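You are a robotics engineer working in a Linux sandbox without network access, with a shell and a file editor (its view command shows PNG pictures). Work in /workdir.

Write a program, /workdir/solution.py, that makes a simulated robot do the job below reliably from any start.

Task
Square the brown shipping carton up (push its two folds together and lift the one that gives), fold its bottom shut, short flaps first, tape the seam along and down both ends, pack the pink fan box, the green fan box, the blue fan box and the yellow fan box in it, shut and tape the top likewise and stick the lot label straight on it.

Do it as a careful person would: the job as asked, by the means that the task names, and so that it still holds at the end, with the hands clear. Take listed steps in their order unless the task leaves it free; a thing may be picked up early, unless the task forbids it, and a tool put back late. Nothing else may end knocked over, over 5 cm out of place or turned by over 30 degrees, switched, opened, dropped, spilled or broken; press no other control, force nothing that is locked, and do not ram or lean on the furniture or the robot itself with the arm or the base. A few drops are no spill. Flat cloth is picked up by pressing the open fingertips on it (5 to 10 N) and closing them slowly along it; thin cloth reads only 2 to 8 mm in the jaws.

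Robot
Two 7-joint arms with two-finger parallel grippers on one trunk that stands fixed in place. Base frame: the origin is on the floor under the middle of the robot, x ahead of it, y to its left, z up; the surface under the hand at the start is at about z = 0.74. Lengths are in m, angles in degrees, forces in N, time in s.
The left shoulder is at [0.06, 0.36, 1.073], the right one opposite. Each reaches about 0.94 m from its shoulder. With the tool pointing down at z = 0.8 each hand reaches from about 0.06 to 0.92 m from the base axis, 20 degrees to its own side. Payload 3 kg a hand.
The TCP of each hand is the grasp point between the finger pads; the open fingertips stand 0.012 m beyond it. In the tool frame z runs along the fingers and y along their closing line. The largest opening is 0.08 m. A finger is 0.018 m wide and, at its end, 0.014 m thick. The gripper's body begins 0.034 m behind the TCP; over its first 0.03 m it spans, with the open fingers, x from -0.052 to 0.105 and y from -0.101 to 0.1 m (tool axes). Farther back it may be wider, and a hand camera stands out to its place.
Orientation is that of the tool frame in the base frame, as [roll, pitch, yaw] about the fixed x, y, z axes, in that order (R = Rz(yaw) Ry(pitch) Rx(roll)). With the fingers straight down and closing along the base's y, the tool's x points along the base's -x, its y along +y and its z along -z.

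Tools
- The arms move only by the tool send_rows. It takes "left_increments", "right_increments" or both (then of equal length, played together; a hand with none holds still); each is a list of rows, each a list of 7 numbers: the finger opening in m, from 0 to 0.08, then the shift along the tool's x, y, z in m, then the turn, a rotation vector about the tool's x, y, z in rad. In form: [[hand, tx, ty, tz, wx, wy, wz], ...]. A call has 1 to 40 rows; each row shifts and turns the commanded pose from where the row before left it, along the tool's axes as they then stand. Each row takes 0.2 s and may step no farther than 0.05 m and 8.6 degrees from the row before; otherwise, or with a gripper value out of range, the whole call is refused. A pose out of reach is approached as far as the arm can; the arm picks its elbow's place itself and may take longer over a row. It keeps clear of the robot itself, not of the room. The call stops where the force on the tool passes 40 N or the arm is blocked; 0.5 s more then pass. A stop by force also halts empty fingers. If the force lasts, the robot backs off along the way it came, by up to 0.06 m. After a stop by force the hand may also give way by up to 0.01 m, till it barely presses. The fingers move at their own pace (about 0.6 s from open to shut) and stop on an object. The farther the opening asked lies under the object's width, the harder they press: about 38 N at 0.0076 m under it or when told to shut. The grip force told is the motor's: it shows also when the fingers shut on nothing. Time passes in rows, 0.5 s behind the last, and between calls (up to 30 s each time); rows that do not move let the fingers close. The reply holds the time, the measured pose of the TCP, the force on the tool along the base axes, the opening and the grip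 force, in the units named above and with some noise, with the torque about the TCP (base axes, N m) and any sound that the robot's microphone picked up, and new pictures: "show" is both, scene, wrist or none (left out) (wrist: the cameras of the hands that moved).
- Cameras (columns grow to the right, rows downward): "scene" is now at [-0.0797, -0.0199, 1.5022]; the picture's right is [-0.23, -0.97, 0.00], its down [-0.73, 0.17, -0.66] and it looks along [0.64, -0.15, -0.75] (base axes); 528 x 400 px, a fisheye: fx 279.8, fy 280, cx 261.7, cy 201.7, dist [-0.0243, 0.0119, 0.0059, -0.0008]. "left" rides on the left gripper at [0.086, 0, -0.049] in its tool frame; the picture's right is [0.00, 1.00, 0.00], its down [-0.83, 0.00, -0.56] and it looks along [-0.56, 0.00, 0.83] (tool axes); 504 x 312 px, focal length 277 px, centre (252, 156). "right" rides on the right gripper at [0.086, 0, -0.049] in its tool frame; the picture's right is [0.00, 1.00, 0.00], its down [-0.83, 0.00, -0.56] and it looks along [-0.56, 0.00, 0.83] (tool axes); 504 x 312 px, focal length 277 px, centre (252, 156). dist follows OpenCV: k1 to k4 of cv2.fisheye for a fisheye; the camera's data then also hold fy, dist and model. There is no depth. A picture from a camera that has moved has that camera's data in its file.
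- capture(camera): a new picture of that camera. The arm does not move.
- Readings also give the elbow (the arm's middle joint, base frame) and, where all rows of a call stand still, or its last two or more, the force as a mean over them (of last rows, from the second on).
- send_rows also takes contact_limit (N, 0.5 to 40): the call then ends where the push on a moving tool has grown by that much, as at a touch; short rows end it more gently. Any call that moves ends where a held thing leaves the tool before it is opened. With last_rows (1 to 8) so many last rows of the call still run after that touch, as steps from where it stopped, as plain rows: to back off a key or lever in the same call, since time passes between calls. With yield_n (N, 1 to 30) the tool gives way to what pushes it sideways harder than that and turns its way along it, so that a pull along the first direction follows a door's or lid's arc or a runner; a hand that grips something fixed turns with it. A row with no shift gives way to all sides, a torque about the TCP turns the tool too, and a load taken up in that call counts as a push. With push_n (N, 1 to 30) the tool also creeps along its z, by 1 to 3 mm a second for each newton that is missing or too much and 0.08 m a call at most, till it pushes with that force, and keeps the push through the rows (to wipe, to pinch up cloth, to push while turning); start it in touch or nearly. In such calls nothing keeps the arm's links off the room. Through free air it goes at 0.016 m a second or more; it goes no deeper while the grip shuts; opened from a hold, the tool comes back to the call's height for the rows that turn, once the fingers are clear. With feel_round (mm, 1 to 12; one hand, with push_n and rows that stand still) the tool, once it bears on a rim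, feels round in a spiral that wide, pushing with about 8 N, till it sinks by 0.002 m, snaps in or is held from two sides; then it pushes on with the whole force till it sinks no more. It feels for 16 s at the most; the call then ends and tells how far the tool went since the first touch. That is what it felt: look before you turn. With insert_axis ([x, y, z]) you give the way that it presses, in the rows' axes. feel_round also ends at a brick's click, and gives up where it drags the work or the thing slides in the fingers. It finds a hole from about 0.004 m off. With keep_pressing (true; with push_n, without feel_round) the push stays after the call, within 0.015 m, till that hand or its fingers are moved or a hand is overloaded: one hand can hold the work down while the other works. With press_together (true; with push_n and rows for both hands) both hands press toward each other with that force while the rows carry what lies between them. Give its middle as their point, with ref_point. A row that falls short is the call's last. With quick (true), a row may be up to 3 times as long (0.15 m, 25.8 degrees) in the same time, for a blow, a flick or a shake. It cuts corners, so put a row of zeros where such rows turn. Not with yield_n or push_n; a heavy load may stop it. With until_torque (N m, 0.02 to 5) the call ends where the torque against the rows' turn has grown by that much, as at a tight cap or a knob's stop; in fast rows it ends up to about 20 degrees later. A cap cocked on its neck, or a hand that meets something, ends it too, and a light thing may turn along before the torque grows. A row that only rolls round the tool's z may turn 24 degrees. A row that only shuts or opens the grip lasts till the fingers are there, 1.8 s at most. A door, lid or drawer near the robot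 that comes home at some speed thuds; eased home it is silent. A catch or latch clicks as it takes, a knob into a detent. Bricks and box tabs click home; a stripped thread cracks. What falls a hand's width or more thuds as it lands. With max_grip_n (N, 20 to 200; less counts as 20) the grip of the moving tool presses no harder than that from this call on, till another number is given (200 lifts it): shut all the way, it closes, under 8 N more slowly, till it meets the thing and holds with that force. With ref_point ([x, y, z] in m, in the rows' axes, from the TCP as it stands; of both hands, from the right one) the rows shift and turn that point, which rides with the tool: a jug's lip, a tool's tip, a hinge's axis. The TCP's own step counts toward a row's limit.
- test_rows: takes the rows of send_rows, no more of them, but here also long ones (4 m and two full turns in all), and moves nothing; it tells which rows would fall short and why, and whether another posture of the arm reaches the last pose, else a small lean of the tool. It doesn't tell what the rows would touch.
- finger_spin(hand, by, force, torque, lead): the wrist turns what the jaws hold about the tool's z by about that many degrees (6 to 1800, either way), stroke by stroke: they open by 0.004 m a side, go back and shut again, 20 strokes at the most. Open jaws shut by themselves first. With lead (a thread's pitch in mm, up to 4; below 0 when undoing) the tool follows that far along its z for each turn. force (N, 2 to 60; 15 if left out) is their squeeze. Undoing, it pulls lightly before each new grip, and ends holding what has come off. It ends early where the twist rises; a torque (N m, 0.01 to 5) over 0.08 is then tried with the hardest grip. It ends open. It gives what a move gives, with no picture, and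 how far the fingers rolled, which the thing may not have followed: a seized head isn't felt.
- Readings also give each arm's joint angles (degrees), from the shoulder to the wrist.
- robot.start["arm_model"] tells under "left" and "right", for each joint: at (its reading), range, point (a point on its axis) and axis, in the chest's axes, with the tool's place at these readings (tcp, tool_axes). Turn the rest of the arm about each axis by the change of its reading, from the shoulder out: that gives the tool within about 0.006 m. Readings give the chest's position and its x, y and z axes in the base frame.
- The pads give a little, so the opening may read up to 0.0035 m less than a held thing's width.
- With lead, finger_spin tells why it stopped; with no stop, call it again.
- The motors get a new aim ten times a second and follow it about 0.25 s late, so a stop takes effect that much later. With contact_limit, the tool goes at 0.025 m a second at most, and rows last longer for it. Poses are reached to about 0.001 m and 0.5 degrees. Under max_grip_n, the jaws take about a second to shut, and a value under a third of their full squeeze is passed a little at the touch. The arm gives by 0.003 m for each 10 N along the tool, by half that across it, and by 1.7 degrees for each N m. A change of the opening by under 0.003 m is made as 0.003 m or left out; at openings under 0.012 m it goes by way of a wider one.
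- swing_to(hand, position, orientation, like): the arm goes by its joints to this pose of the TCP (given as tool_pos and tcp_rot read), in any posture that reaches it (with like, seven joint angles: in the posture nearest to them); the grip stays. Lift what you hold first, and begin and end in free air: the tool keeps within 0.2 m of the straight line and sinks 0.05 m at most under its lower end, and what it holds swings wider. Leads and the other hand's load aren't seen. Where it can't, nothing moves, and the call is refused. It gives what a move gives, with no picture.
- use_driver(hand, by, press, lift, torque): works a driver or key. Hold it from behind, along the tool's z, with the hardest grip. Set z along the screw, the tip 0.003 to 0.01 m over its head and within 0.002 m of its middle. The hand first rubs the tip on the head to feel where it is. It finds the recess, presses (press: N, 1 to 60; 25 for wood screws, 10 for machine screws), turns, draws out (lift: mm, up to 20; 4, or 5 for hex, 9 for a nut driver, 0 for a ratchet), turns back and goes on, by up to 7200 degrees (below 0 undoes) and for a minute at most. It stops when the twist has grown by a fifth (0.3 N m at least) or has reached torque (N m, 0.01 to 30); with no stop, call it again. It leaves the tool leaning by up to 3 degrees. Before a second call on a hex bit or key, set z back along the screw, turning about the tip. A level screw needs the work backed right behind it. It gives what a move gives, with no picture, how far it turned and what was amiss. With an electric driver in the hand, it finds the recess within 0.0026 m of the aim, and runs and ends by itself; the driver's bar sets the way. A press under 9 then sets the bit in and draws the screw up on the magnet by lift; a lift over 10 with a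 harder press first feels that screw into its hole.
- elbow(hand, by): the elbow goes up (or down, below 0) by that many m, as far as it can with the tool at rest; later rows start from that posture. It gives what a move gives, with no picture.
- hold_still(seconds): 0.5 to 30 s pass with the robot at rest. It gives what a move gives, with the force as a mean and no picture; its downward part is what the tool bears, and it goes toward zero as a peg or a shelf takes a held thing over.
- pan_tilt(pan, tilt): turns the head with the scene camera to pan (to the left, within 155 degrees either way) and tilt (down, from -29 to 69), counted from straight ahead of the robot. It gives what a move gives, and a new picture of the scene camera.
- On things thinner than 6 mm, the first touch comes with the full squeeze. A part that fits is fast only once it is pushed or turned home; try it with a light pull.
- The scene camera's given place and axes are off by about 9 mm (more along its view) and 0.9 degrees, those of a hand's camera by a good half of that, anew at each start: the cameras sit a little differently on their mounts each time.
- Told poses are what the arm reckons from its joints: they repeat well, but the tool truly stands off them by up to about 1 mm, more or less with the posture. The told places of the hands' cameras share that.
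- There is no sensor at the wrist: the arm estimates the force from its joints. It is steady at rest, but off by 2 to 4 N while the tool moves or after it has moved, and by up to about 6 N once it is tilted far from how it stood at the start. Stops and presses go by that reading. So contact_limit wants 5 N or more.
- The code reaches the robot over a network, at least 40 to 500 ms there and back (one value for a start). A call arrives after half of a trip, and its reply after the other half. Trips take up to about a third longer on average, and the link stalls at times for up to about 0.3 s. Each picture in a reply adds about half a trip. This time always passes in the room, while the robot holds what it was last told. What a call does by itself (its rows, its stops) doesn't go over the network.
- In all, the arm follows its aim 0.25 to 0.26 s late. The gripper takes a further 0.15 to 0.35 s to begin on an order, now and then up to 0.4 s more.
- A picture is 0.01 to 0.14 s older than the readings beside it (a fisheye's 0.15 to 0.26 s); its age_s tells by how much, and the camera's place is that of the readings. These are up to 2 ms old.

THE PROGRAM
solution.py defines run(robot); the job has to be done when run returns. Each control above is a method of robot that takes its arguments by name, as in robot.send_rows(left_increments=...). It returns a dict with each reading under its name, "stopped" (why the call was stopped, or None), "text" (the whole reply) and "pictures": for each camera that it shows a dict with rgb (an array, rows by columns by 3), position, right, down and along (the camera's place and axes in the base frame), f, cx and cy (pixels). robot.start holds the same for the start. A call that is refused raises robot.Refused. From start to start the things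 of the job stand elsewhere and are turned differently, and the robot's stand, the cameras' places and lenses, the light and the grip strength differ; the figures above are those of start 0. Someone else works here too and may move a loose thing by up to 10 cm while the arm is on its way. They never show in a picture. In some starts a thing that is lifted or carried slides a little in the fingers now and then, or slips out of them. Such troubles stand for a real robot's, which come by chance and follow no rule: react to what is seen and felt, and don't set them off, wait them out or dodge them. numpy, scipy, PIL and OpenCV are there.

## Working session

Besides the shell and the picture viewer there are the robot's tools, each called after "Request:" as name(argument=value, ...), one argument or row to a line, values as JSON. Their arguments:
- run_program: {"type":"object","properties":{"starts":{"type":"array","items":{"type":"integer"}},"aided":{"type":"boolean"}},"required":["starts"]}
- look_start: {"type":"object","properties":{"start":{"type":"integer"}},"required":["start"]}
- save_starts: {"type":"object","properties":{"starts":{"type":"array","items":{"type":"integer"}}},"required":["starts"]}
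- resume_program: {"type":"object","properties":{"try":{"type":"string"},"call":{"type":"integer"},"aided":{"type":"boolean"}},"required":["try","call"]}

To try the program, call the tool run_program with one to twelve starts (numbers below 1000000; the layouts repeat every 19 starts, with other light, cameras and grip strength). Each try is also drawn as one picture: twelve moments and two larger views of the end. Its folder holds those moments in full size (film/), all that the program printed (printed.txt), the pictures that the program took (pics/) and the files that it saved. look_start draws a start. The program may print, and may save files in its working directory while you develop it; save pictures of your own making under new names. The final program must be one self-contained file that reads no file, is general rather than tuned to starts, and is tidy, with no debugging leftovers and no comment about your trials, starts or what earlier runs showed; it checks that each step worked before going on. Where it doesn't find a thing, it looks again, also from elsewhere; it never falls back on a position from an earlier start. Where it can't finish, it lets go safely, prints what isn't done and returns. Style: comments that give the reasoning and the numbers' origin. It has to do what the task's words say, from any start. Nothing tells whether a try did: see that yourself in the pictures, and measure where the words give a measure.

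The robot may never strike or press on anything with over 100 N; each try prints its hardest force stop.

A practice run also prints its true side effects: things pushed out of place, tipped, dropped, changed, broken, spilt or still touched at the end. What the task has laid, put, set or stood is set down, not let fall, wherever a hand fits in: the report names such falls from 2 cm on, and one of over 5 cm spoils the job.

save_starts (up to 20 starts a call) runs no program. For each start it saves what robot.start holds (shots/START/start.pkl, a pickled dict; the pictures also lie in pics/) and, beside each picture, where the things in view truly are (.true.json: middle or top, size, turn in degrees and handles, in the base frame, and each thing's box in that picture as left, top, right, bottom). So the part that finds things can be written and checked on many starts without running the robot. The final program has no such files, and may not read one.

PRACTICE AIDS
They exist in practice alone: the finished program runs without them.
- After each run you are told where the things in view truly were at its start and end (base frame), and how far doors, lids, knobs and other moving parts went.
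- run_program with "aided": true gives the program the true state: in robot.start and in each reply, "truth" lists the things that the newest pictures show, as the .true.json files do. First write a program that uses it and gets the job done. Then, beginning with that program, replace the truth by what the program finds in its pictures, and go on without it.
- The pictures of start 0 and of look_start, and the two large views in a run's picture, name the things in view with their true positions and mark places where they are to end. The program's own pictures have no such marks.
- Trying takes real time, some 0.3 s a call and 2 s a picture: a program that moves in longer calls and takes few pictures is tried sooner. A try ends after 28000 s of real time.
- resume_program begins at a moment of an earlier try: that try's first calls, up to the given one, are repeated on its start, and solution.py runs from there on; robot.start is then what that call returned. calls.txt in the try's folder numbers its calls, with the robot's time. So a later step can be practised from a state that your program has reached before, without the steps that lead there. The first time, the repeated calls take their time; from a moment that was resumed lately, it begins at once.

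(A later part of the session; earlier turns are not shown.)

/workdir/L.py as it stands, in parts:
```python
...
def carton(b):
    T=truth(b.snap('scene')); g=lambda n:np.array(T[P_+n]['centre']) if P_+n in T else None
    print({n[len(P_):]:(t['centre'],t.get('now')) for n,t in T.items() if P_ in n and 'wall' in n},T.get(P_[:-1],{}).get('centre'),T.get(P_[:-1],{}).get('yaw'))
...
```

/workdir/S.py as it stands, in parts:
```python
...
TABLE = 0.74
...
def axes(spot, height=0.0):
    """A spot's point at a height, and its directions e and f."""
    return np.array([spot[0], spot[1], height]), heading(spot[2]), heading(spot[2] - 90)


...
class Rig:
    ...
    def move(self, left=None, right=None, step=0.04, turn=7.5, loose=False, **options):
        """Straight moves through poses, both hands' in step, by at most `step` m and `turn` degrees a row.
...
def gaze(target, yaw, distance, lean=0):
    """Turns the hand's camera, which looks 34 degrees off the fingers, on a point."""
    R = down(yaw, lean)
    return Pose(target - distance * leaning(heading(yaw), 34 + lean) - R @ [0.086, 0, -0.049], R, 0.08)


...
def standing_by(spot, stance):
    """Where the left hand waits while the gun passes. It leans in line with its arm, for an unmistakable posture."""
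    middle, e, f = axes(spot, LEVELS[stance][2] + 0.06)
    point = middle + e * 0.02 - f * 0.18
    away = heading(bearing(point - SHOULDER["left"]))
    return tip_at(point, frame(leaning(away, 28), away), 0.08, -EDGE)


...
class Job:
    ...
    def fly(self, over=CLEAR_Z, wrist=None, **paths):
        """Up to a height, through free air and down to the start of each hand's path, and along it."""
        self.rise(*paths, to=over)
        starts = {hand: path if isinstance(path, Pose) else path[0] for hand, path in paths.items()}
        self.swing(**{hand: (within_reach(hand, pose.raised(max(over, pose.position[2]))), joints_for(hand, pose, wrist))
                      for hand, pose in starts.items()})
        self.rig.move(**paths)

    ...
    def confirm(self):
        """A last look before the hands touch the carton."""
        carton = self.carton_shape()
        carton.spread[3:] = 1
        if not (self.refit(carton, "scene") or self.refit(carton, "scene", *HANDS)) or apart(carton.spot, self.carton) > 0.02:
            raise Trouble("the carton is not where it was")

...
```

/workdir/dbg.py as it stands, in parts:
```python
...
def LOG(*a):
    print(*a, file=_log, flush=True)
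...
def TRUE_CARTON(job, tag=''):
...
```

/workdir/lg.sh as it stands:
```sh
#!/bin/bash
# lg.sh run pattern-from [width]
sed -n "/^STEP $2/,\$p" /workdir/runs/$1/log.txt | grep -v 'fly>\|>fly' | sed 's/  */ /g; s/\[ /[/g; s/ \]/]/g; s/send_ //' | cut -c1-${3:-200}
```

```bash
cd /workdir && sed -n 430,846p src/g_job.py
```

```text
        self.carton = work
        self.unclasp(axes(work, height)[0], 25)

    # ------------------------------------------------------------ flaps

    def fold_short_flaps(self):
        """A flap springs back by about 49 degrees, so each is held at 136, deep in the empty carton."""
        def keys(*pairs):
            return both(on_short_flap, *[(self.carton, *pair) for pair in pairs])

        self.fetch()
        self.fly(**keys((-0.02, 0.17), (-0.015, 0.1)))
        self.confirm()
        self.rig.move(**keys((-0.015, 0.07), (0, 0.07), (0.025, 0.063), (0.045, 0.048), (0.057, 0.025), (0.06, 0.002)), step=0.008)
        deep = (0.06, -0.03), (0.05, -0.033), (0.042, -0.036), (0.036, -0.038)
        self.rig.move(**keys(*deep), step=0.004)
        self.rig.wait(12)
        self.rig.move(**keys(*deep[-2::-1], (0.06, 0.01)), step=0.006)
        self.rig.move(**keys((0.06, 0.06), (0.03, 0.15)))
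        self.flaps = (85, 0, 85, 0)
        self.measure()
        if min(self.flaps[::2]) < 40:  # between the upright long flaps a lying one shows little of its angle
            raise Trouble("a short flap has not stayed down")

    def long_flap_path(self, side, *keys):
        return [on_long_flap(side, self.carton, self.stance, *key) for key in keys]

    def fly_over_long_flaps(self, angles):
        """Each hand comes from its own end to above its long flap, which stands at an angle."""
        self.fetch()
        poses = {hand: on_long_flap(SIDE[hand], self.carton, self.stance, angle, off=0.02) for hand, angle in zip(HANDS, angles)}
        self.fly(**{hand: pose.moved(Z * 0.16 + heading(self.carton[2]) * 0.12 * SIDE[hand]) for hand, pose in poses.items()})
        return {hand: [pose.moved(Z * 0.1), pose] for hand, pose in poses.items()}

    def release_long_flaps(self):
        """After a while under the fingers the flaps stay at about 50 degrees, low enough for one hand to press both."""
        self.rig.wait(10)
        _, e, f = axes(self.carton)
        self.rig.move(**{hand: [self.rig.aim[hand].moved(Z * 0.1 - f * 0.03 * side + e * out * side) for out in (0, 0.12)]
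                         for hand, side in SIDE.items()}, step=0.015)
        self.flaps = FOLDED
        self.measure()
        if min(self.flaps[::2]) < 60 or min(self.flaps[1::2]) < 40:
            raise Trouble("the flaps have not stayed folded")

    def fold_long_flaps(self):
        for hand, descent in self.fly_over_long_flaps((0, 0)).items():
            self.rig.move(**{hand: descent})
        keys = [(angle,) for angle in range(0, 61, 10)] + [(angle, 0.047) for angle in (66, 75, 84)]
        self.rig.move(**{hand: self.long_flap_path(side, *keys) for hand, side in SIDE.items()}, step=0.008)
        self.release_long_flaps()

    def fold_short_top_flaps(self):
        """The boxes leave no room to overbend the short flaps. So one finger of each hand holds its short flap down
        while the other draws the far long flap over both; that flap then keeps them down.
        """
        rig = self.rig

        def corners(*keys):
            return both(at_corner, *[(self.carton, *key) for key in keys])

        self.fetch()
        self.fly(**corners((-0.08, 0.2, 0.023, -25), (-0.03, 0.1, 0.023, -25), (-0.015, 0.05, 0.023, -25)))
        self.confirm()
        short = (0, 0.05), (0.02, 0.045), (0.024, 0.03), (0.024, 0.01), (0.024, -0.008)
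        rig.move(**corners(*[(*pair, 0.023, -25) for pair in short]), step=0.005)
        rig.move(**corners(*[(0.024, -0.008, 0.023, -25 - 18 * min(1, 2 * share), 0.08 - 0.06 * share)
                             for share in np.linspace(0, 1, 16)[1:]]), loose=True)
        # The far finger, 0.034 from the near one's back, now stays put on its flap while the near one slips out.
        height, across = 0.034 * sind(43) - 0.008, 0.034 * cosd(43) + 0.023
        rig.move(**corners(*[(0.024, height, across, -43 + 36 * min(1, 1.6 * share), 0.02 + 0.044 * share, True)
                             for share in np.linspace(0, 1, 13)[1:]]), loose=True)
        rig.move(**corners((0.024, 0.004, across - 0.003, -7, 0.064, True)), step=0.003, loose=True)
        rig.wait(6)
        away = (0.024, 0.03, 0.055), (0, 0.08, 0.06), (-0.05, 0.15, 0.05), (-0.08, 0.22, 0.05)
        rig.move(**corners(*[(*key, -7, 0.064, True) for key in away]), step=0.01, loose=True)
        self.flaps = (88, 0, 88, 49)
        self.measure()
        if min(self.flaps[::2]) < 60 or self.flaps[3] < 35:
            raise Trouble("the short flaps have not stayed down")

    def fold_long_top_flaps(self):
        """The right hand presses the far flap home and so holds the carton against the push on the near one."""
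        rig, descents = self.rig, self.fly_over_long_flaps((0, 30))
        rig.move(right=descents["right"])
        rig.move(right=self.long_flap_path(-1, (35,), (50,), (60,), (66, 0.05), (75, 0.05), (85, 0.05), (90, 0.05, -0.006)), step=0.008)
        rig.move(left=descents["left"])
        keys = [(angle,) for angle in range(0, 61, 10)] + [(angle, 0.047) for angle in (66, 75, 86)]
        rig.move(left=self.long_flap_path(1, *keys), step=0.008)
        self.release_long_flaps()

    # ------------------------------------------------------------ tape

    def sight_gun(self):
        """Brings the open fingers over the gun's handle, looking on the way down, and tells if the gun has stayed put."""
        rig = self.rig
        self.fly(right=pivoting(self.gun, NOMINAL_HOLD, 0).opened(0.05).raised(0.92))
        for z, look in ((0.92, self.refit), (0.815, self.still_there)):
            spot = self.gun
            pose = pivoting(spot, NOMINAL_HOLD, 0).opened(0.05)
            rig.move(right=[pose.raised(rig.aim["right"].position[2]), pose.raised(z)])
            gun = lying("gun", GUN + Z * GUN_Z, spot)
            seen = look(gun, "right", "scene")
            self.gun = (gun if seen else self.locate("the tape gun", find_gun)).spot
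            if not seen or apart(self.gun, spot) > 0.012:
                return False
        return True

    def pick_gun(self):
        """Grips the handle loosely, lets the gun swing nose down in the jaws, and then grips it hard."""
        rig = self.rig
        self.park("right")
        for _ in range(5):
            if not self.sight_gun():
                continue
            if not self.gun_out and apart(self.gun, self.gun_home) > 0.025:  # someone has given it a new place
                self.gun_home = self.gun
            pose = pivoting(self.gun, NOMINAL_HOLD, 0).opened(0.05)
            with contextlib.suppress(Touched, Dropped):
                rig.move(right=[pose.raised(0.81), pose], step=0.005, contact_limit=10)
                if 0.016 < rig.grip("right", 0, 20) < 0.028:  # the handle is 0.022 wide
                    self.gun_out = True
                    rig.move(right=[pivoting(self.gun, NOMINAL_HOLD, pitch) for pitch in np.linspace(0, NOMINAL_HOLD[0], 16)[1:]], step=0.012)
                    if rig.grip("right", 0) > 0.016:
                        self.hold, self.put_back = NOMINAL_HOLD, self.withdraw_gun
                        return
            rig.grip("right", 0.05)
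        raise Trouble("the tape gun could not be picked up")

    def measure_hold(self):
        """The gun may have slid in the jaws, so the left camera sees how it sits."""
        rig = self.rig
        rig.move(right=gun_approach(self.carton, self.stance, self.hold)[0], step=0.025)
        self.fly(left=watching(1, self.carton))
        before = dict(rig.aim)
        rig.move(**SHOWING, step=0.03)
        gun, pictures = carried("gun", GUN, rig.pose("right"), gun_holding, self.hold, (6, 0.006, 0.004)), [rig.picture("left")]
        rig.move(**before, step=0.03)
        search(gun, pictures, [(self.hold[0] + turn, *self.hold[1:]) for turn in range(-20, 21, 5)], (3, 0.006, 0))
        fit([gun], pictures, (0.008, 0.005, 0.003))
        if not found(gun, 0.3):  # the tape and the roller are left out of its shape, and hide part of it from here
            raise Trouble("the tape gun does not sit in the hand as it should")
        self.hold = gun.values

    def return_gun(self):
        """Stands the gun on its nose at its place and lets it swing down flat in the loose jaws."""
        rig, hold = self.rig, self.hold
        upright = pivoting(self.gun_home, hold, hold[0])
        rig.move(right=[within_reach("right", upright.moved(Z * 0.1)), upright.moved(Z * 0.035)], step=0.03)
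        with contextlib.suppress(Touched):  # a gun that has drooped meets the table sooner
            rig.move(right=upright.moved(Z * 0.002), step=0.004, contact_limit=10)
        rig.grip("right", 0, 20)
        rig.move(right=[pivoting(self.gun_home, hold, pitch) for pitch in np.linspace(hold[0], 0, 16)[1:]], step=0.012, loose=True)
        rig.grip("right", 0.05)
        self.gun, self.gun_out, self.put_back = self.gun_home, False, None
        self.rise("right")

    def withdraw_gun(self):
        """From anywhere: the gun, which hangs 0.27 under its hand, goes home high up once the left hand is out of the way."""
        if self.rig.opening("right") > 0.016:
            self.rise("right", to=1.3)
            if self.rig.aim["left"].position[2] < 1.05:
                with contextlib.suppress(Trouble):
                    self.release_carton(0.08)  # flaps without tape spring up by 0.06
            self.fly(right=within_reach("right", pivoting(self.gun_home, self.hold, self.hold[0]).raised(1.3)), over=1.3)
            self.return_gun()

    def follow_carton(self, *cameras):
        """The empty carton sways or slides under the hands, and the tape takes only within 0.012 of the seam."""
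        carton = lying("card", SHUT_CARTON + Z * LEVELS[self.stance][2], self.carton)
        pictures = [self.rig.picture(name) for name in cameras]
        search(carton, pictures, [carton.values], (0.008, 0.008, 4))
        fit([carton], pictures, (0.01, 0.005, 0.003))
        if not found(carton, 0.35) or apart(carton.spot, self.carton) > 0.045:  # the gun hides much of it
            raise Trouble("the carton is not where it was")
        self.carton = carton.spot

    def hold_carton(self, along):
        """The left hand swings in, since rows would wind its shoulder up to a limit, and presses the flaps with about 19 N.

        With its last joint near -175 the wrist bulges away from the gun.
        """
        holder = partial(holding, self.carton, self.stance, along)
        self.fly(left=holder(47, 0.025), over=TABLE, wrist=-175)
        self.rig.move(left=[*map(holder, (47, 54, 62, 70, 80, 90)), holder(90, -0.012)], step=0.004, turn=2)
        if self.rig.pose("left").position[2] > holder(90, 0.004).position[2]:
            raise Trouble("the long flaps do not lie flat")
        self.follow_carton(*HANDS)

    def release_carton(self, height=0.02):
        """Straight towards the robot at first, which keeps the hand's camera 0.02 from the gun."""
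        lifted = self.rig.aim["left"].raised(LEVELS[self.stance][2] + 0.015 + height)
        self.rig.move(left=[lifted, lifted.moved(Z * 0.005 - axes(self.carton)[2] * 0.13)], step=0.02)
        self.glide(left=standing_by(self.carton, self.stance), step=0.02)

    def start_strip(self, turn, held_at):
        """The left hand holds the flaps and the carton while the roller climbs an end and comes down on the seam.

        The climb works the handle out of the jaws by up to 0.015, so the roller is lowered till tape is heard coming off.
        """
        rig, hold = self.rig, self.hold
        self.hold_carton(held_at)
        spot = shifted(self.carton, 0, 0, turn)
        rig.move(right=[rolling(spot, self.stance, hold, *key) for key in ((0.18, 0, -78), (0.17, -0.05, -83))], step=0.008)
        rig.move(right=up_the_end(spot, self.stance, hold, rig.readings["right_finger_force"]), step=0.003, turn=2)
        for slide in np.arange(0.017, -0.008, -0.003):
            self.hold = hold - np.array([0, slide, 0])
            rig.move(right=rolling(spot, self.stance, self.hold, 0.11, ON_SEAM, STEEP, 4), step=0.004)
            if "rip" in rig.readings["heard"]:
                return self.release_carton()
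        self.hold = hold
        raise Trouble("the tape does not stick")

    def tape_from_left(self):
        """Up the left end and along the seam; lifting the gun then tears the tape on its blade."""
        rig = self.rig
        rig.move(right=gun_approach(self.carton, self.stance, self.hold), step=0.03)
        self.start_strip(0, -0.075)
        self.follow_carton("right")
        gun, way = partial(rolling, self.carton, self.stance, self.hold), np.linspace((0.105, STEEP), (-0.115, -55), 10)
        rig.move(right=[gun(along, ON_SEAM, pitch, 5.8) for along, pitch in way], step=0.008)
        rig.move(right=gun(-0.17, 0.08, -55), step=0.008)
        self.flaps = SHUT

    def tape_from_right(self):
        """Up the right end and lapped over the first strip."""
        rig, turning = self.rig, gun_turning(self.carton, self.stance, self.hold)
        rig.move(right=[*turning, rolling(shifted(self.carton, 0, 0, 180), self.stance, self.hold, 0.18, 0, -80)], step=0.02)
        self.start_strip(180, 0.06)
        gun = partial(rolling, shifted(self.carton, 0, 0, 180), self.stance, self.hold)
        rig.move(right=[gun(0.105, ON_SEAM, STEEP, 5.8), gun(0.08, ON_SEAM, STEEP, 5.8), gun(0.085, 0.1, STEEP)], step=0.008)
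        rig.move(right=turning[::-1], step=0.02)

    def tape(self):
        """Tapes till nothing is bare. The tape should run 0.06 down the ends; if after five goes it does not, 0.04 will do."""
        for leg in (0.06,) * 5 + (0.04,) * 3:
            bare = bare_parts(self.carton, LEVELS[self.stance][2], leg, self.pictures)
            if not bare and not self.gun_out:
                return
            self.fetch()
            self.pick_gun()
            self.rig.move(right=self.rig.aim["right"].moved(Z * 0.06), step=0.015)
            self.measure_hold()
            for strip, needed in ((self.tape_from_left, bare - {"right end"}), (self.tape_from_right, "right end" in bare)):
                if not needed:
                    continue
                if self.hold[1] < -0.139 or not 75 < self.hold[0] < 95:  # the handle, which ends at -0.152, has worked loose
                    break
                self.confirm()
                self.fly(left=standing_by(self.carton, self.stance))
                strip()
                self.measure_hold()
            self.return_gun()
            self.measure()
        raise Trouble("the tape does not stick")

    # ------------------------------------------------------------ packing

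    def packed(self):
        """The colours that the left hand sees inside the carton, from above it."""
        self.fly(left=inside(self.carton, 1.02, 0, opening=0.08))
        picture = self.rig.picture("left")
        floor = grid(self.carton, np.arange(-0.115, 0.116, 0.005), np.arange(-0.08, 0.081, 0.005), 0.785)
        # A box's top covers 230 of these points; print and shadows take up to half of them.
        return [colour for colour in BOX_COLOURS if picture.sample(picture.mask(colour) * picture.clear, floor).sum() > 40]

    def pack(self, colour):
        """The first two boxes go to the ends, the others between them."""
        if colour not in self.boxes:
            return
        for _ in range(6):
            self.fetch()
            self.locate_boxes()
            try:
                grip = self.pick_box(colour, lambda spot: plan_grip(spot, PACKING_GRIPS, self.blocks_around(colour)))
                self.lay_in(colour, grip, *PLACES[-len(self.boxes)])
            except NoRoom:
                self.move_box(colour, rims(self.carton_shape().quads()))
                continue
            except Dropped:  # it may still have fallen into the carton
                self.put_back = None
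            if colour in self.packed():
                del self.boxes[colour]
                return self.measure()
        raise Trouble(f"the {colour} fan box could not be packed")

    def lay_in(self, colour, grip, side, along, pushed_to):
        rig = self.rig

        def at(z, along, roll=0, opening=0.0, across=0.027):
            return inside(self.carton, z, side * along, across, side * roll, opening)

        self.carry_box(at(0.99, 0.014, 13))
        box = carried(colour, FAN_BOX, rig.pose("left"), box_holding, (grip[1], grip[3], 0), (0.01, 0.005, 8))
        fit([box], [rig.picture("left")])
        # Box and hand share the 0.17 between the long walls only if it is held 0.009 to 0.045 beyond its middle.
        if found(box) and not (0.011 < box.values[0] < 0.043 and abs(box.values[2]) < 12):
            return self.put_back()
        # The hand's body is nearly as long as the carton, so it gets off the middle only by leaning.
        rig.move(left=at(0.84, 0.014, 13), step=0.012)
        with contextlib.suppress(Touched):
            rig.move(left=[at(0.825, along, 13), at(0.783, along, 13)], step=0.005, contact_limit=10)
        rig.grip("left", 0.058)
        self.put_back = None
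        rig.move(left=[at(0.815, along - 0.005, 13, 0.058), at(0.83, 0, 0, 0.058)], step=0.008)
        if pushed_to:  # the fingers go down shut beside the box and push it by opening
            opening = min(0.08, 2 * pushed_to)
            shift = pushed_to - 0.002 - opening / 2
            rig.grip("left", 0)
            with contextlib.suppress(Touched):
                rig.move(left=[at(0.82, -0.012), at(0.777, -0.012, across=0.024)], step=0.005, contact_limit=10)
                rig.move(left=[at(0.777, shift * share - 0.012, 0, opening * share, 0.024) for share in (*np.linspace(0.1, 1, 10), 1, 1)], loose=True)
            rig.move(left=at(0.8, shift - 0.018, 0, opening - 0.01), step=0.01, loose=True)
        rig.move(left=at(1.0, 0, 0, None), step=0.03)

    # ------------------------------------------------------------ the label

    def sight_label(self):
        """Looks at the label from where the left hand is, and tells if it lies where it was thought to."""
        spot, label = self.label, lying("white", LABEL, self.label)
        seen = self.refit(label, "left", "scene")
        self.label = aligned((label if seen else self.locate("the label", find_label)).spot, spot)
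        return seen and apart(self.label, spot) < 0.012

    def peel_label(self):
        """Slides the carton aside if need be, pinches the label's loose end and peels it off the feeder."""
        rig = self.rig
        for _ in range(4):
            self.fly(left=gaze(np.append(self.label[:2], LABEL_Z), self.label[2], 0.34, 15))
            if not self.sight_label():
                continue
            goal = plan_labelling(self.carton, self.label, self.table, self.fixed_blocks())
            if goal is not self.carton:
                self.drag(goal, LEVELS[UPRIGHT][2] - 0.003)
            self.park("right")
            before = peeling(self.label, -0.035, 0.04)
            self.fly(left=[before.moved(Z * 0.12), before.moved(Z * 0.03)])
            if self.sight_label():
                break
        else:
            raise Trouble("the label does not stay in its place")
        rig.move(left=[peeling(self.label, pulled, 0.04) for pulled in (-0.035, 0)], step=0.005, contact_limit=10)
        rig.grip("left", 0)
        rig.move(left=[peeling(self.label, pulled) for pulled in (0.02, 0.06, 0.115)], step=0.004)
        rig.move(left=rig.aim["left"].moved(Z * 0.06 - heading(self.label[2]) * 0.03), step=0.01)
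        self.park("left")
        left_behind = lying("white", LABEL, self.label)
        fit([left_behind], [rig.picture("scene")])
        if found(left_behind):
            raise Trouble("the label has stayed on the feeder")
        self.label_on = "hand"

    def lay_label(self):
        """The left hand lays the hanging end on and pays the label out; the right one holds that end down."""
        rig, lay, dab = self.rig, partial(laying, self.carton), partial(dabbing, self.carton)
        self.fly(left=lay(0, 0.181), right=dab(-0.1, 0.1))
        self.confirm()
        rig.move(left=lay(0, 0.096), step=0.02)
        # The fingertips stay 0.099, the label's free length, from where its end has come down.
        way = (-0.0105, 0.0874), (-0.001, 0.076), (0.007, 0.0655), (0.0145, 0.055), (0.021, 0.045), (0.026, 0.032), (0.031, 0.028)
        rig.move(left=[lay(*key) for key in way], step=0.004)
        rig.move(right=[dab(-0.08, 0.04), dab(-0.052, 0.012)], step=0.02)
        rig.move(right=[dab(-0.052, -0.003), dab(-0.052, 0.005), dab(-0.03, 0.005), dab(-0.03, -0.003)], step=0.003)
        rig.grip("left", 0.014)
        self.label_on = "carton"
        rig.move(left=[lay(0.055, 0.028, 0.014), lay(0.09, 0.03, 0.014)], step=0.003)
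        rig.move(left=lay(0.2, 0.15, 0.014))

    def stick_label(self):
        rig = self.rig
        if self.label_on == "feeder":
            self.peel_label()
        if self.label_on == "hand":
            self.lay_label()
        else:
            self.fly(right=dabbing(self.carton, -0.03, 0.03))
        for along in (-0.01, 0.01, 0.03, 0.045):
            rig.move(right=[rig.aim["right"].moved(Z * 0.015), *[dabbing(self.carton, along, z) for z in (0.012, -0.003)]], step=0.005)
        self.measure()
        label = lying("white", LABEL + Z * (LEVELS[UPRIGHT][2] - LABEL_Z), shifted(self.carton, 0, -LABEL_ACROSS))
        fit([label], self.pictures)
        if not found(label) or abs(label.spot[2] - self.carton[2]) > 5:
            raise Trouble("the label does not lie straight on the carton")

    def attempt(self, step):
        """Does a step; after trouble the hands let go, the carton is looked at anew and the step is begun again."""
        for tries_left in (3, 2, 1, 0):
            try:
                if tries_left < 3 and self.carton is not None:
                    self.measure()
                return step()
            except Trouble as trouble:
                self.let_go()
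                if not tries_left:
                    raise
                print(f"Trying again because {trouble}.")

    def steps(self):
        return [("look at the table", self.survey), ("square the carton up", self.square_up),
                ("stand it bottom up", partial(self.turn, TURNS[0])), ("fold the short bottom flaps", self.fold_short_flaps),
                ("fold the long bottom flaps", self.fold_long_flaps), ("tape the bottom", self.tape),
                ("lay it on its side", partial(self.turn, TURNS[1])), ("stand it upright", partial(self.turn, TURNS[2])),
                *[(f"pack the {colour} fan box", partial(self.pack, colour)) for colour in BOX_COLOURS],
                ("fold the short top flaps", self.fold_short_top_flaps), ("fold the long top flaps", self.fold_long_top_flaps),
                ("tape the top", self.tape), ("stick the label on", self.stick_label),
                ("clear the hands", partial(self.park, *HANDS))]


def run(robot):
    job = Job(robot)
    steps = job.steps()
    for i, (_, step) in enumerate(steps):
        try:
            job.attempt(step)
        except Trouble as trouble:
            print(f"Stopped because {trouble}. Not done: " + "; ".join(name for name, _ in steps[i:]) + ".")
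            return
```

```bash
cd /workdir && cat lq.sh; cat dev.py; cat ex.py; cat x70.py; cat dbg.py; for s in 24 25 26 27 28 29 35; do grep -m1 "STEP 5" runs/106_start$s/printed.txt | cut -c1-330; done
```

```text
#!/bin/bash
# lq.sh run step [width]: the log without joints and box fits
./lg.sh $1 $2 400 | sed 's/ J\[[^]]*\]//g; s/ | true/ |/; s/^ //; s/ (the readings.*//' | grep -v "^FIT \(pink\|green\|blue\|yellow\) \['p..._s'\]" | grep -v '^\(File\|~\|\^\|raise\|try\|self\.\|hold =\)' | sed -E 's/ [a-z_]+>/ /; s/\b(bbf|btf|fbf|ftf|lbf|ltf|rbf|rtf|rw|bw)=-?0\.[0-9] //g' | cut -c1-${3:-200}
#!/usr/bin/env python
"""dev.py [until] [run_dir step]: builds solution.py with the development wrapper"""
import sys,subprocess,pickle,base64,re
subprocess.run('./mk.sh',cwd='/workdir')
a=sys.argv[1:]; until=int(a[0]) if a else 99; res=None
if len(a)>1:
    clock,st=pickle.load(open(f'/workdir/runs/{a[1]}/state{a[2]}.pkl','rb')); res=base64.b64encode(pickle.dumps(st)).decode()
    L=[l.split() for l in open(f'/workdir/runs/{a[1]}/calls.txt') if l[0].isdigit()]
    print('call',min(L,key=lambda l:abs(float(l[1])-clock)),clock)
open('/workdir/solution.py','w').write(open('/workdir/S.py').read()+open('/workdir/dbg.py').read()+f'\nRESUME={res!r}\nUNTIL={until}\nSNAP={tuple(__import__("os").environ.get("SNAP","").split())!r}\n')
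#!/usr/bin/env python
"""ex.py file [run_dir step]: solution.py = S + dbg + an experiment (defines exp(job))"""
import sys,subprocess
subprocess.run(['./dev.py','99',*sys.argv[2:]],cwd='/workdir')
s=open('/workdir/solution.py').read()
s=s.replace("    for i, (name, step) in enumerate(steps):\n        if i < first","    LOG('STEP 0'); return exp(job)\n    for i, (name, step) in enumerate(steps):\n        if i < first")
open('/workdir/solution.py','w').write(s+'\n'+open(sys.argv[1]).read())
def exp(job):
    work = job.work
    job.work = work + [0.04, -0.03, -12]; job.fetch(); LOG('VARIANT fetched', job.carton, job.work)
    job.work = work; job.fetch(); LOG('VARIANT fetched', job.carton, job.work)


# ---- development only
import sys, pickle, os, base64, traceback, time
np.set_printoptions(precision=4, suppress=True, linewidth=200)
_log = None
def LOG(*a):
    print(*a, file=_log, flush=True)
_n = [0]
def _wrap(cls, name):
    def deco(f):
        orig = getattr(cls, name); setattr(cls, name, lambda self, *a, **k: f(orig, self, *a, **k))
    return deco
def _truth(rig):
    t = rig.readings.get('truth') or []
    return {x['name']: x for x in (t['things'] if isinstance(t, dict) else t)}
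_T = {}; _P = [0]
@_wrap(Rig, 'picture')
def _(orig, self, name):
    p = orig(self, name); R = self.readings
    tag = f"p{_n[0]:03d}_{name}"; _n[0] += 1
    pickle.dump(dict(name=name, data=p.data, joints={h: self.joints(h) for h in HANDS}, opening={h: self.opening(h) for h in HANDS},
                     pose={h: tuple(self.pose(h)) for h in HANDS}, truth=R.get('truth'), clock=R['clock'],
                     cams={n: (c.cast, c.error.copy()) for n, c in self.cameras.items()}), open(tag + '.pkl', 'wb'))
    _P[0] = self.pose('right'); p.tag = tag; _T.update(_truth(self))
    return p
@_wrap(Rig, 'call')
def _(orig, self, control, **k):
    try: r = orig(self, control, **k)
    except Refused as e:
        LOG('  REFUSED', control, e); raise
    if control != 'capture':
        fr = [f for f in traceback.extract_stack() if f.name not in ('_', '<lambda>', '<genexpr>', 'move', 'go', 'swing', 'call', 'grip', 'wait')][-2:]
        hs = [h for h in HANDS if h + '_increments' in k or k.get('hand') == h or control == 'hold_still']
        LOG(f"  {r['clock']:.1f} {control[:5]} {fr[0].name}>{fr[1].name}:{fr[1].lineno}", *[f"{h[0].upper()} {np.round(r[h + '_tool_pos'], 3)} F{np.round(r[h + '_contact_force']).astype(int)} o{r[h + '_opening']:.3f} J{np.round(r[h + '_joint angles']).astype(int)}" for h in hs],
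            str(r.get('heard', ''))[:90], ('G%.0f' % r[hs[0] + '_finger_force']) if hs and 'max_grip_n' in k else '', 'STOP ' + r['stopped'] if r['stopped'] else '', *[f'SHORT {key} {r[key]}' for key in r if 'out of reach' in key])
        if control == 'swing_to':
            h = k['hand']; d = np.linalg.norm(r[h + '_elbow'] - arm_spheres(h, k['like'])[ELBOW, :3]); u = unlike(self.joints(h), np.array(k['like']))
            if d > 0.04 or u > 30: LOG('     ODD elbow', round(d, 2), 'unlike', round(u), 'like', np.round(k['like']).astype(int))
        if SNAP and any(w in fr[0].name + fr[1].name for w in SNAP):
            keep = dict(self.readings); c = self.robot.capture(camera='scene'); t = {x['name']: x for x in c.get('truth') or []}; self.readings = keep
            cv2.imwrite(f"s{r['clock']:06.1f}.png", c['pictures']['scene']['rgb'][:, :, ::-1]); T = t.get('brown shipping carton', {})
            LOG('     SNAP', T.get('centre'), T.get('yaw'), *[f"{''.join(w[0] for w in n[22:].split())}={x['now']:.0f}" for n, x in sorted(t.items()) if 'now' in x and n.split()[-1] == 'flap' and n.split()[3] in ('front', 'back') and x['now'] > 10 and abs(x['now'] - 90) > 0.7])
    return r
SNAP = ()
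_fit = fit
def fit(things, pictures, *a, **k):
    _fit(things, pictures, *a, **k)
    for t in things:
        name = {'card': 'brown shipping carton', 'gun': 'red tape gun', 'white': 'lot label'}.get(t.colour, t.colour + ' fan box'); T = _T.get(name, {})
        extra = ' '.join(f"{''.join(w[0] for w in n[22:].split())}={x['now']}" for n, x in sorted(_T.items()) if 'now' in x and t.colour == 'card')
        if t.colour == 'gun' and len(t.values) == 3 and t.spread[0] > 1 and T:
            P = _P[0]; c, h = (np.array(T['centre']) - P.position) @ P.R, (np.array(T['handles'][0]) - P.position) @ P.R
            a = math.degrees(math.atan2((c - h)[2], -(c - h)[0])); m = -(rot(Y, -a) @ down(0) @ c)
            extra = f'TRUEHOLD {a:.1f} {m[0]:.4f} {m[2]:.4f}'
        LOG('FIT', t.colour, [getattr(p, 'tag', '')[:6] for p in pictures][:3], t.values.round(4), f'm{t.match:.2f} n{t.evidence}', '| true', T.get('centre'), T.get('yaw'), T.get('tilt'), extra)
@_wrap(Job, 'let_go')
def _(orig, self):
    LOG('LETGO', traceback.format_exc().strip().splitlines()[-1][-200:], [f'{f.name}:{f.lineno}' for f in traceback.extract_tb(sys.exc_info()[2])][1:4]); orig(self)
def run(robot):
    global _log
    _log = open('log.txt', 'w')
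    job = Job(robot); steps = job.steps(); first = 0
    if RESUME:
        first, state, cams, aims = pickle.loads(base64.b64decode(RESUME))
        job.__dict__.update(state); job.gun_home = job.gun if job.gun_home is None else job.gun_home; job.stance = job.stance and Stance(*job.stance)
        for n, (cast, error) in cams.items(): job.rig.cameras[n].cast, job.rig.cameras[n].error = cast, error
        for h in HANDS: job.rig.aim[h] = job.rig.aim[h].opened(aims[h])
    for i, (name, step) in enumerate(steps):
        if i < first: continue
        pickle.dump((job.rig.readings['clock'], (i, {k: tuple(v) if isinstance(v, Stance) else v for k, v in job.__dict__.items() if k not in ("rig", "pictures", "put_back")}, {n: (c.cast, c.error) for n, c in job.rig.cameras.items()}, {h: job.rig.aim[h].opening for h in HANDS})), open(f'state{i}.pkl', 'wb'))
        if i >= UNTIL: break
        LOG('STEP', i, name, job.rig.readings['clock'], 'cpu', round(time.process_time()), 'carton', job.carton, 'work', job.work)
        try: job.attempt(step) if hasattr(job, 'attempt') else step()
        except Trouble as e:
            LOG('TROUBLE', e); print('TROUBLE in', i, name, ':', e)
            return
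    print('all steps done', job.rig.readings['clock'])
def TRUE_ROLLER(job, spot, tag=''):
    rig = job.rig; keep = dict(rig.readings); c = rig.robot.capture(camera='scene'); t = {x['name']: x for x in c.get('truth') or []}
    cv2.imwrite(f"s{keep['clock']:06.1f}.png", c['pictures']['scene']['rgb'][:, :, ::-1])
    if 'red tape gun' not in t: t.update({x['name']: x for x in rig.robot.capture(camera='right').get('truth') or []})
    if 'red tape gun' not in t: return LOG('   gun not seen')
    g = t['red tape gun']; m, e, f = axes(spot, LEVELS[job.stance][2]); C, H = np.array(g['centre']), np.array(g['handles'][0])
    d = C - H; a = math.degrees(math.atan2(d[2], d @ e)) - 10.66; u, v = e * cosd(a) + Z * sind(a), -e * sind(a) + Z * cosd(a)
    side = (d @ f) / 0.093; r = C + 0.1415 * u - 0.0505 * v + f * side * 0.1415 - m; T = t.get('brown shipping carton', {})
    LOG(f'     ROLLER {tag} along {r @ e:.4f} h {r[2]:.4f} across {r @ f:.4f} lean {a + 90:.1f} side {math.degrees(side):.0f}', T.get('centre'), T.get('yaw'), T.get('tilt'))
def TRUE_CARTON(job, tag=''):
    rig = job.rig; c = rig.robot.capture(camera='scene'); t = {x['name']: x for x in c.get('truth') or []}
    cv2.imwrite(f"s{rig.readings['clock']:06.1f}.png", c['pictures']['scene']['rgb'][:, :, ::-1])
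    T = t.get('brown shipping carton')
    if not T: return LOG('   not seen')
    m, e, f = axes(job.carton); d = np.array(T['centre']) - m; off = d @ f
    LOG(f"     CARTON {tag} along {d @ e:.4f} across {off - np.sign(off) * 0.0868:.4f} z {d[2]} yaw {wrap(T['yaw'] - job.carton[2], 180):.1f} tilt {T['tilt']}",
        *[f"{''.join(w[0] for w in n[22:].split())}={x['now']:.1f}" for n, x in sorted(t.items()) if 'now' in x and n.split()[-1] == 'flap' and n.split()[3] in ('front', 'back')])

def TRUE_SPOT(job):
    rig = job.rig; c = rig.robot.capture(camera='scene'); t = {x['name']: x for x in c.get('truth') or []}
    T = t['brown shipping carton']; yaw = job.carton[2] + wrap(T['yaw'] - job.carton[2], 180)
    s = np.array([*T['centre'][:2], yaw]); m, e, f = axes(s)
    sg = np.sign((np.array(T['centre'][:2]) - job.carton[:2]) @ f[:2])
    s[:2] -= f[:2] * sg * 0.0868
    return s
```

```bash
cd /workdir && cat src/a_base.py | sed -n 1,197p | grep -n "^def \|^class \|^[A-Z_, ]* = " ; cat src/c_rig.py
```

```text
19:X, Y, Z = np.eye(3)
20:TABLE = 0.74
21:HANDS = ("left", "right")
22:SIDE = {"left": 1, "right": -1}
25:class Trouble(Exception):
31:def sind(angle):
35:def cosd(angle):
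39:def wrap(angle, period=360):
43:def unit(v):
47:def heading(angle):
51:def bearing(v):
55:def rot(axis, angle):
59:def frame(z, x):
65:def leaning(direction, lean):
70:def down(yaw, lean=0):
75:def axes(spot, height=0.0):
80:def place(points, spot):
85:def shifted(spot, along, left=0.0, turn=0.0):
90:def grid(spot, along, across, height):
96:def cuboid(low, high):
102:def drum(x, y, radius, low, high):
113:SHOULDER = {hand: np.array([0.06, 0.36 * SIDE[hand], 1.073]) for hand in HANDS}
114:UPPER_ARM, ELBOW_OFFSET, FOREARM, WRIST_OFFSET, TOOL_LENGTH = 0.316, 0.0825, 0.384, 0.088, 0.207
116:LIMITS = np.array([[-164, 164], [-99, 99], [-164, 164], [40, 174], [-164, 164], [-33, 179], [-209, 119]])
117:ELBOW = 8  # its place among an arm's spheres
120:def arm_spheres(hand, joints):
124:        R = R @ (rot(Y, angle) if i % 2 else rot(Z, -SIDE[hand] * angle))
138:def hand_spheres(position, R, opening):
148:def postures(hand, position, R):
190:def unlike(joints, other):
196:def posture(hand, position, R):


# ---------------------------------------------------------------- moving the robot

class Pose(NamedTuple):
    """A hand's place, orientation and opening; an opening of None stays as it is."""
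    position: np.ndarray
    R: np.ndarray
    opening: float = None

    def moved(self, shift):
        return self._replace(position=self.position + shift)

    def raised(self, z):
        return self.moved(Z * (z - self.position[2]))

    def opened(self, opening):
        return self._replace(opening=opening)


def tip_at(point, R, opening, x=0.0, y=0.0):
    """The pose that puts a point (x, y) of the plane of the fingertips at `point`."""
    return Pose(point - R @ [x, y, 0.012], R, opening)


def increment(start, goal):
    """The row that leads from one pose to another."""
    spin = Rotation.from_matrix(start.R.T @ goal.R).as_rotvec()
    opening = start.opening if goal.opening is None else goal.opening
    return [float(value) for value in (opening, *((goal.position - start.position) @ start.R), *spin)]


def between(start, goal, share):
    opening, *row = increment(start, goal)
    shift, spin = np.reshape(row, (2, 3)) * share
    return Pose(start.position + start.R @ shift, start.R @ cv2.Rodrigues(spin)[0], opening)


# Among the things a hand sinks by no more than this a row: with the stop's delay, a blow then stays under 85 N.
SINK = 0.011


class Touched(Trouble):
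    """A move with a contact limit has met something."""


class Dropped(Trouble):
    """What a hand held has left it."""


class FellShort(Trouble):
    """An arm has come to the end of its reach or of a joint."""


class Refused(Trouble):
    """The robot has not taken a call."""


class Rig:
    """The robot's calls, in terms of poses in the base frame."""

    def __init__(self, robot):
        self.robot, self.readings = robot, dict(robot.start)
        self.aim = {hand: self.pose(hand) for hand in HANDS}
        self.cameras = {name: Camera(name) for name in ("scene", *HANDS)}

    def call(self, control, **arguments):
        try:
            reply = getattr(self.robot, control)(**arguments)
        except self.robot.Refused as refusal:
            raise Refused(f"the robot refused a call ({refusal})") from None
        self.readings.update(reply, heard=reply.get("heard") or "")
        return reply

    def pose(self, hand):
        R = Rotation.from_euler("xyz", self.readings[hand + "_tcp_rot"], degrees=True).as_matrix()
        return Pose(np.array(self.readings[hand + "_tool_pos"]), R, min(0.08, max(0.0, self.opening(hand))))

    def opening(self, hand):
        return self.readings[hand + "_opening"]

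    def joints(self, hand):
        return np.array(self.readings[hand + "_joint angles"])

    def force(self, hand):
        return np.array(self.readings[hand + "_contact_force"])

    def wait(self, seconds):
        self.call("hold_still", seconds=seconds)

    def move(self, left=None, right=None, step=0.04, turn=7.5, loose=False, **options):
        """Straight moves through poses, both hands' in step, by at most `step` m and `turn` degrees a row.

        Any stop is trouble, except with `loose` that something has left the jaws.
        """
        paths = {hand: [path] if isinstance(path, Pose) else list(path)
                 for hand, path in zip(HANDS, (left, right)) if path is not None}
        poses = {hand: [self.aim[hand]] for hand in paths}
        for i in range(max(map(len, paths.values()))):
            legs = {hand: (poses[hand][-1], path[min(i, len(path) - 1)]) for hand, path in paths.items()}
            sizes = [np.linalg.norm(np.reshape(increment(*leg)[1:], (2, 3)), axis=1) for leg in legs.values()]
            sinking = [start.position[2] - goal.position[2] for start, goal in legs.values() if goal.position[2] < 1.05]
            count = max(1, math.ceil(max(*np.max(sizes, 0) / [step, math.radians(turn)], max(sinking, default=0) / SINK) - 1e-6))
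            for hand, leg in legs.items():
                poses[hand] += [between(*leg, (k + 1) / count) for k in range(count)]
        while len(poses[hand]) > 1:
            rows = {hand + "_increments": [increment(*pair) for pair in zip(way, way[1:41])] for hand, way in poses.items()}
            reply = self.call("send_rows", **rows, **options)
            stop = reply["stopped"] or next((key for key in reply if "out of reach" in key), None)
            row = re.search(r"row (\d+)", stop or "")
            poses = {hand: way[min(int(row[1]) if row else 40, len(way) - 1):] for hand, way in poses.items()}
            for hand, way in poses.items():
                self.aim[hand] = self.pose(hand).opened(way[0].opening) if stop else way[0]
            if stop and loose and "left the tool" in stop:
                return self.move(**poses, step=step, turn=turn, loose=loose, **options)
            if stop:
                kinds = {"as much as was asked": Touched, "left the tool": Dropped, "out of reach": FellShort}
                raise next((kinds[words] for words in kinds if words in stop), Trouble)(f"a move ended early ({stop})")

    def grip(self, hand, opening, force=200):
        """Opens or shuts the fingers, with at most this force, and gives the opening they come to."""
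        self.move(**{hand: [self.aim[hand].opened(opening)] * 6}, max_grip_n=force, loose=True)
        return self.opening(hand)

    def swing(self, hand, pose, like):
        """Goes through free air to a pose, in the posture most like some joint angles, and tells if it got there.

        Where the way to that posture is barred the robot takes any other one, so the elbow's place is checked.
        """
        def go(position, R, joints):
            angles = Rotation.from_matrix(R).as_euler("xyz", degrees=True)
            try:
                reply = self.call("swing_to", hand=hand, position=position.tolist(), orientation=angles.tolist(), like=joints.tolist())
            except Refused:
                return False
            self.aim[hand] = self.pose(hand).opened(self.aim[hand].opening)
            if reply["stopped"]:
                raise Trouble(f"the {hand} arm was stopped: {reply['stopped']}")
            return np.linalg.norm(reply[hand + "_elbow"] - arm_spheres(hand, joints)[ELBOW, :3]) < 0.12

        like = min((joints for joints, _ in postures(hand, pose.position, pose.R)), key=partial(unlike, like), default=like)
        if go(pose.position, pose.R, like):
            return True
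        # A wide change of the wrist strays too far from the straight line: stop half way, fingers down.
        ends = np.array([self.pose(hand).position, pose.position])
        middle = np.append(ends.mean(0)[:2], ends[:, 2].max() + 0.03)
        stops = [(down(yaw), joints) for yaw in range(0, 360, 15) for joints, _ in postures(hand, middle, down(yaw))[:1]]
        stops.sort(key=lambda stop: unlike(stop[1], (like + self.joints(hand)) / 2))
        return any(go(middle, *stop) and go(pose.position, pose.R, like) for stop in stops[:3])

    def picture(self, name):
        data = self.call("capture", camera=name)["pictures"][name]
        robot = [arm_spheres(hand, self.joints(hand)) for hand in HANDS] + [hand_spheres(*self.pose(hand)) for hand in HANDS]
        return Picture(self.cameras[name], data, np.concatenate(robot))
```

```bash
cd /workdir && for s in 24 25 26 27 28 29 35; do grep -h "^STEP 5" runs/106_start$s/log.txt | cut -c1-200; done; for s in 21 26 32 35; do grep -h "^STEP 5" runs/101_start$s/log.txt | cut -c1-200; done;  ./lq.sh 106_start25 4 230 | tail -12; ./lq.sh 106_start25 5 230 | head -40
```

```text
STEP 5 tape the bottom 340.1 cpu 7 carton [ 0.5807 -0.1804 79.992 ] work [ 0.578 -0.18  80.   ]
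STEP 5 tape the bottom 347.8 cpu 8 carton [ 0.5844 -0.1781 79.6292] work [ 0.578 -0.18  80.   ]
STEP 5 tape the bottom 411.7 cpu 9 carton [ 0.5165 -0.2015 70.8346] work [ 0.516 -0.2   70.   ]
STEP 5 tape the bottom 424.4 cpu 8 carton [ 0.5333 -0.2005 69.9201] work [ 0.528 -0.2   70.   ]
STEP 5 tape the bottom 323.3 cpu 7 carton [ 0.5284 -0.2006 80.4361] work [ 0.5258 -0.2    80.    ]
STEP 5 tape the bottom 344.3 cpu 7 carton [ 0.5355 -0.2    68.9333] work [ 0.53 -0.2  70.  ]
STEP 5 tape the bottom 498.4 cpu 14 carton [ 0.4325 -0.1962 89.5008] work [ 0.428 -0.2   90.   ]
STEP 5 tape the bottom 351.2 cpu 11 carton [ 0.5824 -0.1383 85.7506] work [ 0.578 -0.14  85.   ]
STEP 5 tape the bottom 393.2 cpu 11 carton [ 0.5155 -0.2008 70.1478] work [ 0.516 -0.2   70.   ]
STEP 5 tape the bottom 327.4 cpu 11 carton [ 0.5031 -0.1798 85.1685] work [ 0.498 -0.18  85.   ]
STEP 5 tape the bottom 622.4 cpu 25 carton [ 0.4308 -0.1994 89.9023] work [ 0.428 -0.2   90.   ]
854.9 let_go:1412 L [0.552 -0.242 0.996] F[1 -1 -1] o0.052 
856.1 glide:1383 R [0.65 -0.063 1.3] F[0 -2 -5] o0.022 
858.5 release_carton:1935 L [0.424 -0.226 1.025] F[2 0 -1] o0.052 
860.1 glide:1383 L [0.402 -0.141 1.001] F[1 0 -1] o0.080 
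867.0 return_gun:1891 R [0.816 -0.551 1.05] F[1 -3 -4] o0.022 
869.4 return_gun:1893 R [0.817 -0.55 1.017] F[-3 0 -4] o0.022 
871.2 return_gun:1894 R [0.817 -0.551 1.017] F[-3 0 -4] o0.022 G21 
878.4 return_gun:1895 R [0.624 -0.623 0.775] F[-2 -2 8] o0.022 
881.5 return_gun:1896 R [0.624 -0.623 0.775] F[-1 -1 2] o0.050 G0 
883.8 glide:1383 R [0.623 -0.623 1.101] F[-1 -1 -1] o0.050 
885.1 glide:1383 L [0.402 -0.142 1.098] F[1 0 0] o0.080 
TROUBLE a move ended early (stopped in row 29 (left hand): the force on the tool passed its limit at 44 N
STEP 5 tape the bottom 347.8 cpu 8 carton [0.5844 -0.1781 79.6292] work [0.578 -0.18 80.]
359.4 sight_gun:1843 R [0.626 -0.621 0.92] F[0 -2 -1] o0.050 
FIT gun ['p039_r', 'p040_s'] [0.7389 -0.561 19.8244] m0.90 n225 | [0.738, -0.561, 0.769] 20.0 0 
362.6 sight_gun:1843 R [0.628 -0.621 0.815] F[0 0 -1] o0.050 
FIT gun ['p041_r', 'p042_s'] [0.7387 -0.5614 19.9379] m0.86 n120 | [0.738, -0.561, 0.769] 20.0 0 
365.7 pick_gun:1862 R [0.628 -0.621 0.769] F[-2 0 -2] o0.050 
367.9 pick_gun:1863 R [0.627 -0.62 0.768] F[-2 1 -2] o0.022 G21 
375.4 pick_gun:1865 R [0.829 -0.546 1.013] F[-1 -2 -7] o0.022 
377.2 pick_gun:1866 R [0.829 -0.547 1.013] F[-1 -2 -6] o0.022 G21 
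378.6 tape:1984 R [0.829 -0.547 1.073] F[-1 1 -7] o0.022 
382.8 measure_hold:1875 R [0.414 -0.549 1.206] F[1 0 -5] o0.022 
387.4 measure_hold:1878 L [0.399 -0.169 1.347] F[1 0 -2] o0.080 R [0.358 -0.386 1.275] F[-2 0 -5] o0.022 
390.6 measure_hold:1880 L [0.618 0.008 1.146] F[0 1 -1] o0.080 R [0.414 -0.55 1.206] F[-2 -2 -6] o0.022 
FIT gun ['p043_l'] [78.531 -0.1291 0.0027] m0.48 n59 | [0.37, -0.299, 1.179] 80.0 85 TRUEHOLD 79.1 -0.1288 0.0023
FIT card ['p044_s'] [0.5871 -0.178 80.8987 2.89 90. 48.4633 90. 47.6532] m0.87 n182 | [0.5, -0.159, 0.876] -100.0 90 bbf=46.4 bw=91.9 fbf=46.5 lbf=94.5 lw=88.1 rbf=90.0 rw=88.1
401.8 tape_from_left:1959 R [0.68 -0.056 1.205] F[-3 -3 -5] o0.022 
411.9 hold_carton:1927 L [0.57 -0.252 0.966] F[2 1 2] o0.054 STOP stopped in row 29 (left hand): the force on the tool passed its limit at 46 N
LETGO .Trouble: a move ended early (stopped in row 29 (left hand): the force on the tool passed its limit at 46 N
413.3 let_go:1412 L [0.555 -0.24 0.997] F[1 -1 -3] o0.054 
414.6 glide:1383 R [0.643 -0.073 1.3] F[0 -2 -5] o0.022 
417.0 release_carton:1935 L [0.427 -0.217 1.027] F[2 0 -1] o0.054 
418.6 glide:1383 L [0.411 -0.129 1.002] F[2 0 -1] o0.080 
425.2 return_gun:1891 R [0.808 -0.554 1.046] F[-2 0 -6] o0.022 
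427.6 return_gun:1893 R [0.809 -0.555 1.013] F[-3 -1 -3] o0.022 
429.4 return_gun:1894 R [0.809 -0.555 1.013] F[-3 -1 -3] o0.022 G21 
436.6 return_gun:1895 R [0.627 -0.622 0.775] F[-2 -2 6] o0.022 
439.9 return_gun:1896 R [0.627 -0.622 0.775] F[-1 0 0] o0.050 G0 
442.2 glide:1383 R [0.624 -0.621 1.1] F[-1 0 -1] o0.050 
443.6 glide:1383 L [0.41 -0.13 1.099] F[2 1 -2] o0.080 
FIT card ['p045_s', 'p046_l', 'p047_r'] [0.5901 -0.1809 95.481 0.6871 93.5506 47.8596 86.475 47.751] m0.86 n621 | [0.504, -0.185, 0.876] -85.0 90 bbf=46.2 bw=92.3 fbf=46.2 ftf=1.5 lbf=94.0 lw=87.7 rbf=89.7 rw=87.7
FIT card ['p048_s'] [0.5932 -0.1799 95.6022 2.3802 90. 47.9295 86.4746 47.6413] m0.84 n125 | [0.504, -0.185, 0.876] -85.0 90 bbf=46.2 bw=92.3 fbf=46.2 ftf=1.5 lbf=94.0 lw=87.7 rbf=89.7 rw=87.7
472.2 clasp:1702 L [0.574 -0.036 0.908] F[0 -2 0] o0.020 R [0.604 -0.326 0.907] F[0 -2 -2] o0.020 
473.8 clasp:1704 L [0.576 -0.043 0.907] F[0 8 0] o0.020 R [0.604 -0.318 0.908] F[1 -11 -2] o0.020 
475.2 fetch:1742 L [0.575 -0.044 0.936] F[0 10 -2] o0.020 R [0.603 -0.318 0.937] F[2 -13 -1] o0.020 
477.4 fetch:1742 L [0.601 -0.044 0.937] F[2 7 -1] o0.020 R [0.554 -0.315 0.937] F[-2 -13 0] o0.020 
479.9 fetch:1742 L [0.601 -0.043 0.907] F[3 9 -2] o0.020 R [0.554 -0.315 0.908] F[-2 -14 0] o0.020 
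481.4 unclasp:1709 L [0.6 -0.036 0.908] F[0 -1 -1] o0.020 R [0.553 -0.322 0.907] F[0 -3 -2] o0.020 
483.5 unclasp:1710 L [0.606 -0.007 1.006] F[1 -1 -1] o0.020 R [0.548 -0.352 1.005] F[0 -3 0] o0.020 
484.9 unclasp:1711 L [0.612 0.032 1.107] F[1 -3 -2] o0.020 R [0.541 -0.391 1.106] F[0 -2 -1] o0.020 
FIT card ['p049_s', 'p050_l', 'p051_r'] [0.577 -0.1799 82.2882 3.8735 93.9984 47.8219 93.4225 47.6259] m0.82 n617 | [0.492, -0.164, 0.876] -98.0 90 bbf=46.1 bw=92.3 fbf=46.2 ftf=1.5 lbf=94.0 lw=87.7 rbf=89.7 rw=87.7
```

```bash
cd /workdir && cat > x71.py <<'EOF'
def SHOT(job, tag, cam='right'):
    c = job.rig.robot.capture(camera=cam); cv2.imwrite(f"q{tag}.png", c['pictures'][cam]['rgb'][:, :, ::-1])
def exp(job):
    rig = job.rig
    job.confirm()
    m, e, f = axes(job.carton, 0.965)
    holder = partial(holding, job.carton, job.stance, -0.075)
    job.fly(right=gaze(m - e * 0.075, job.carton[2] + 10, 0.22, 48))
    job.fly(left=standing_by(job.carton, job.stance))
    job.fly(left=holder(47, 0.025), over=TABLE, wrist=-175)
    SHOT(job, '00')
    for i, key in enumerate([(47,), (54,), (62,), (66,), (70,), (75,), (80,), (85,), (90,), (90, -0.006)]):
        try: rig.move(left=holder(*key), step=0.004, turn=2)
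        except Trouble as t: LOG('T', t); break
        finally: TRUE_CARTON(job, str(key)); SHOT(job, '%02d' % (i + 1))
EOF
./ex.py x71.py 106_start25 5
```

```text
call ['163', '347.8', 's', 'send_rows'] 347.8
```

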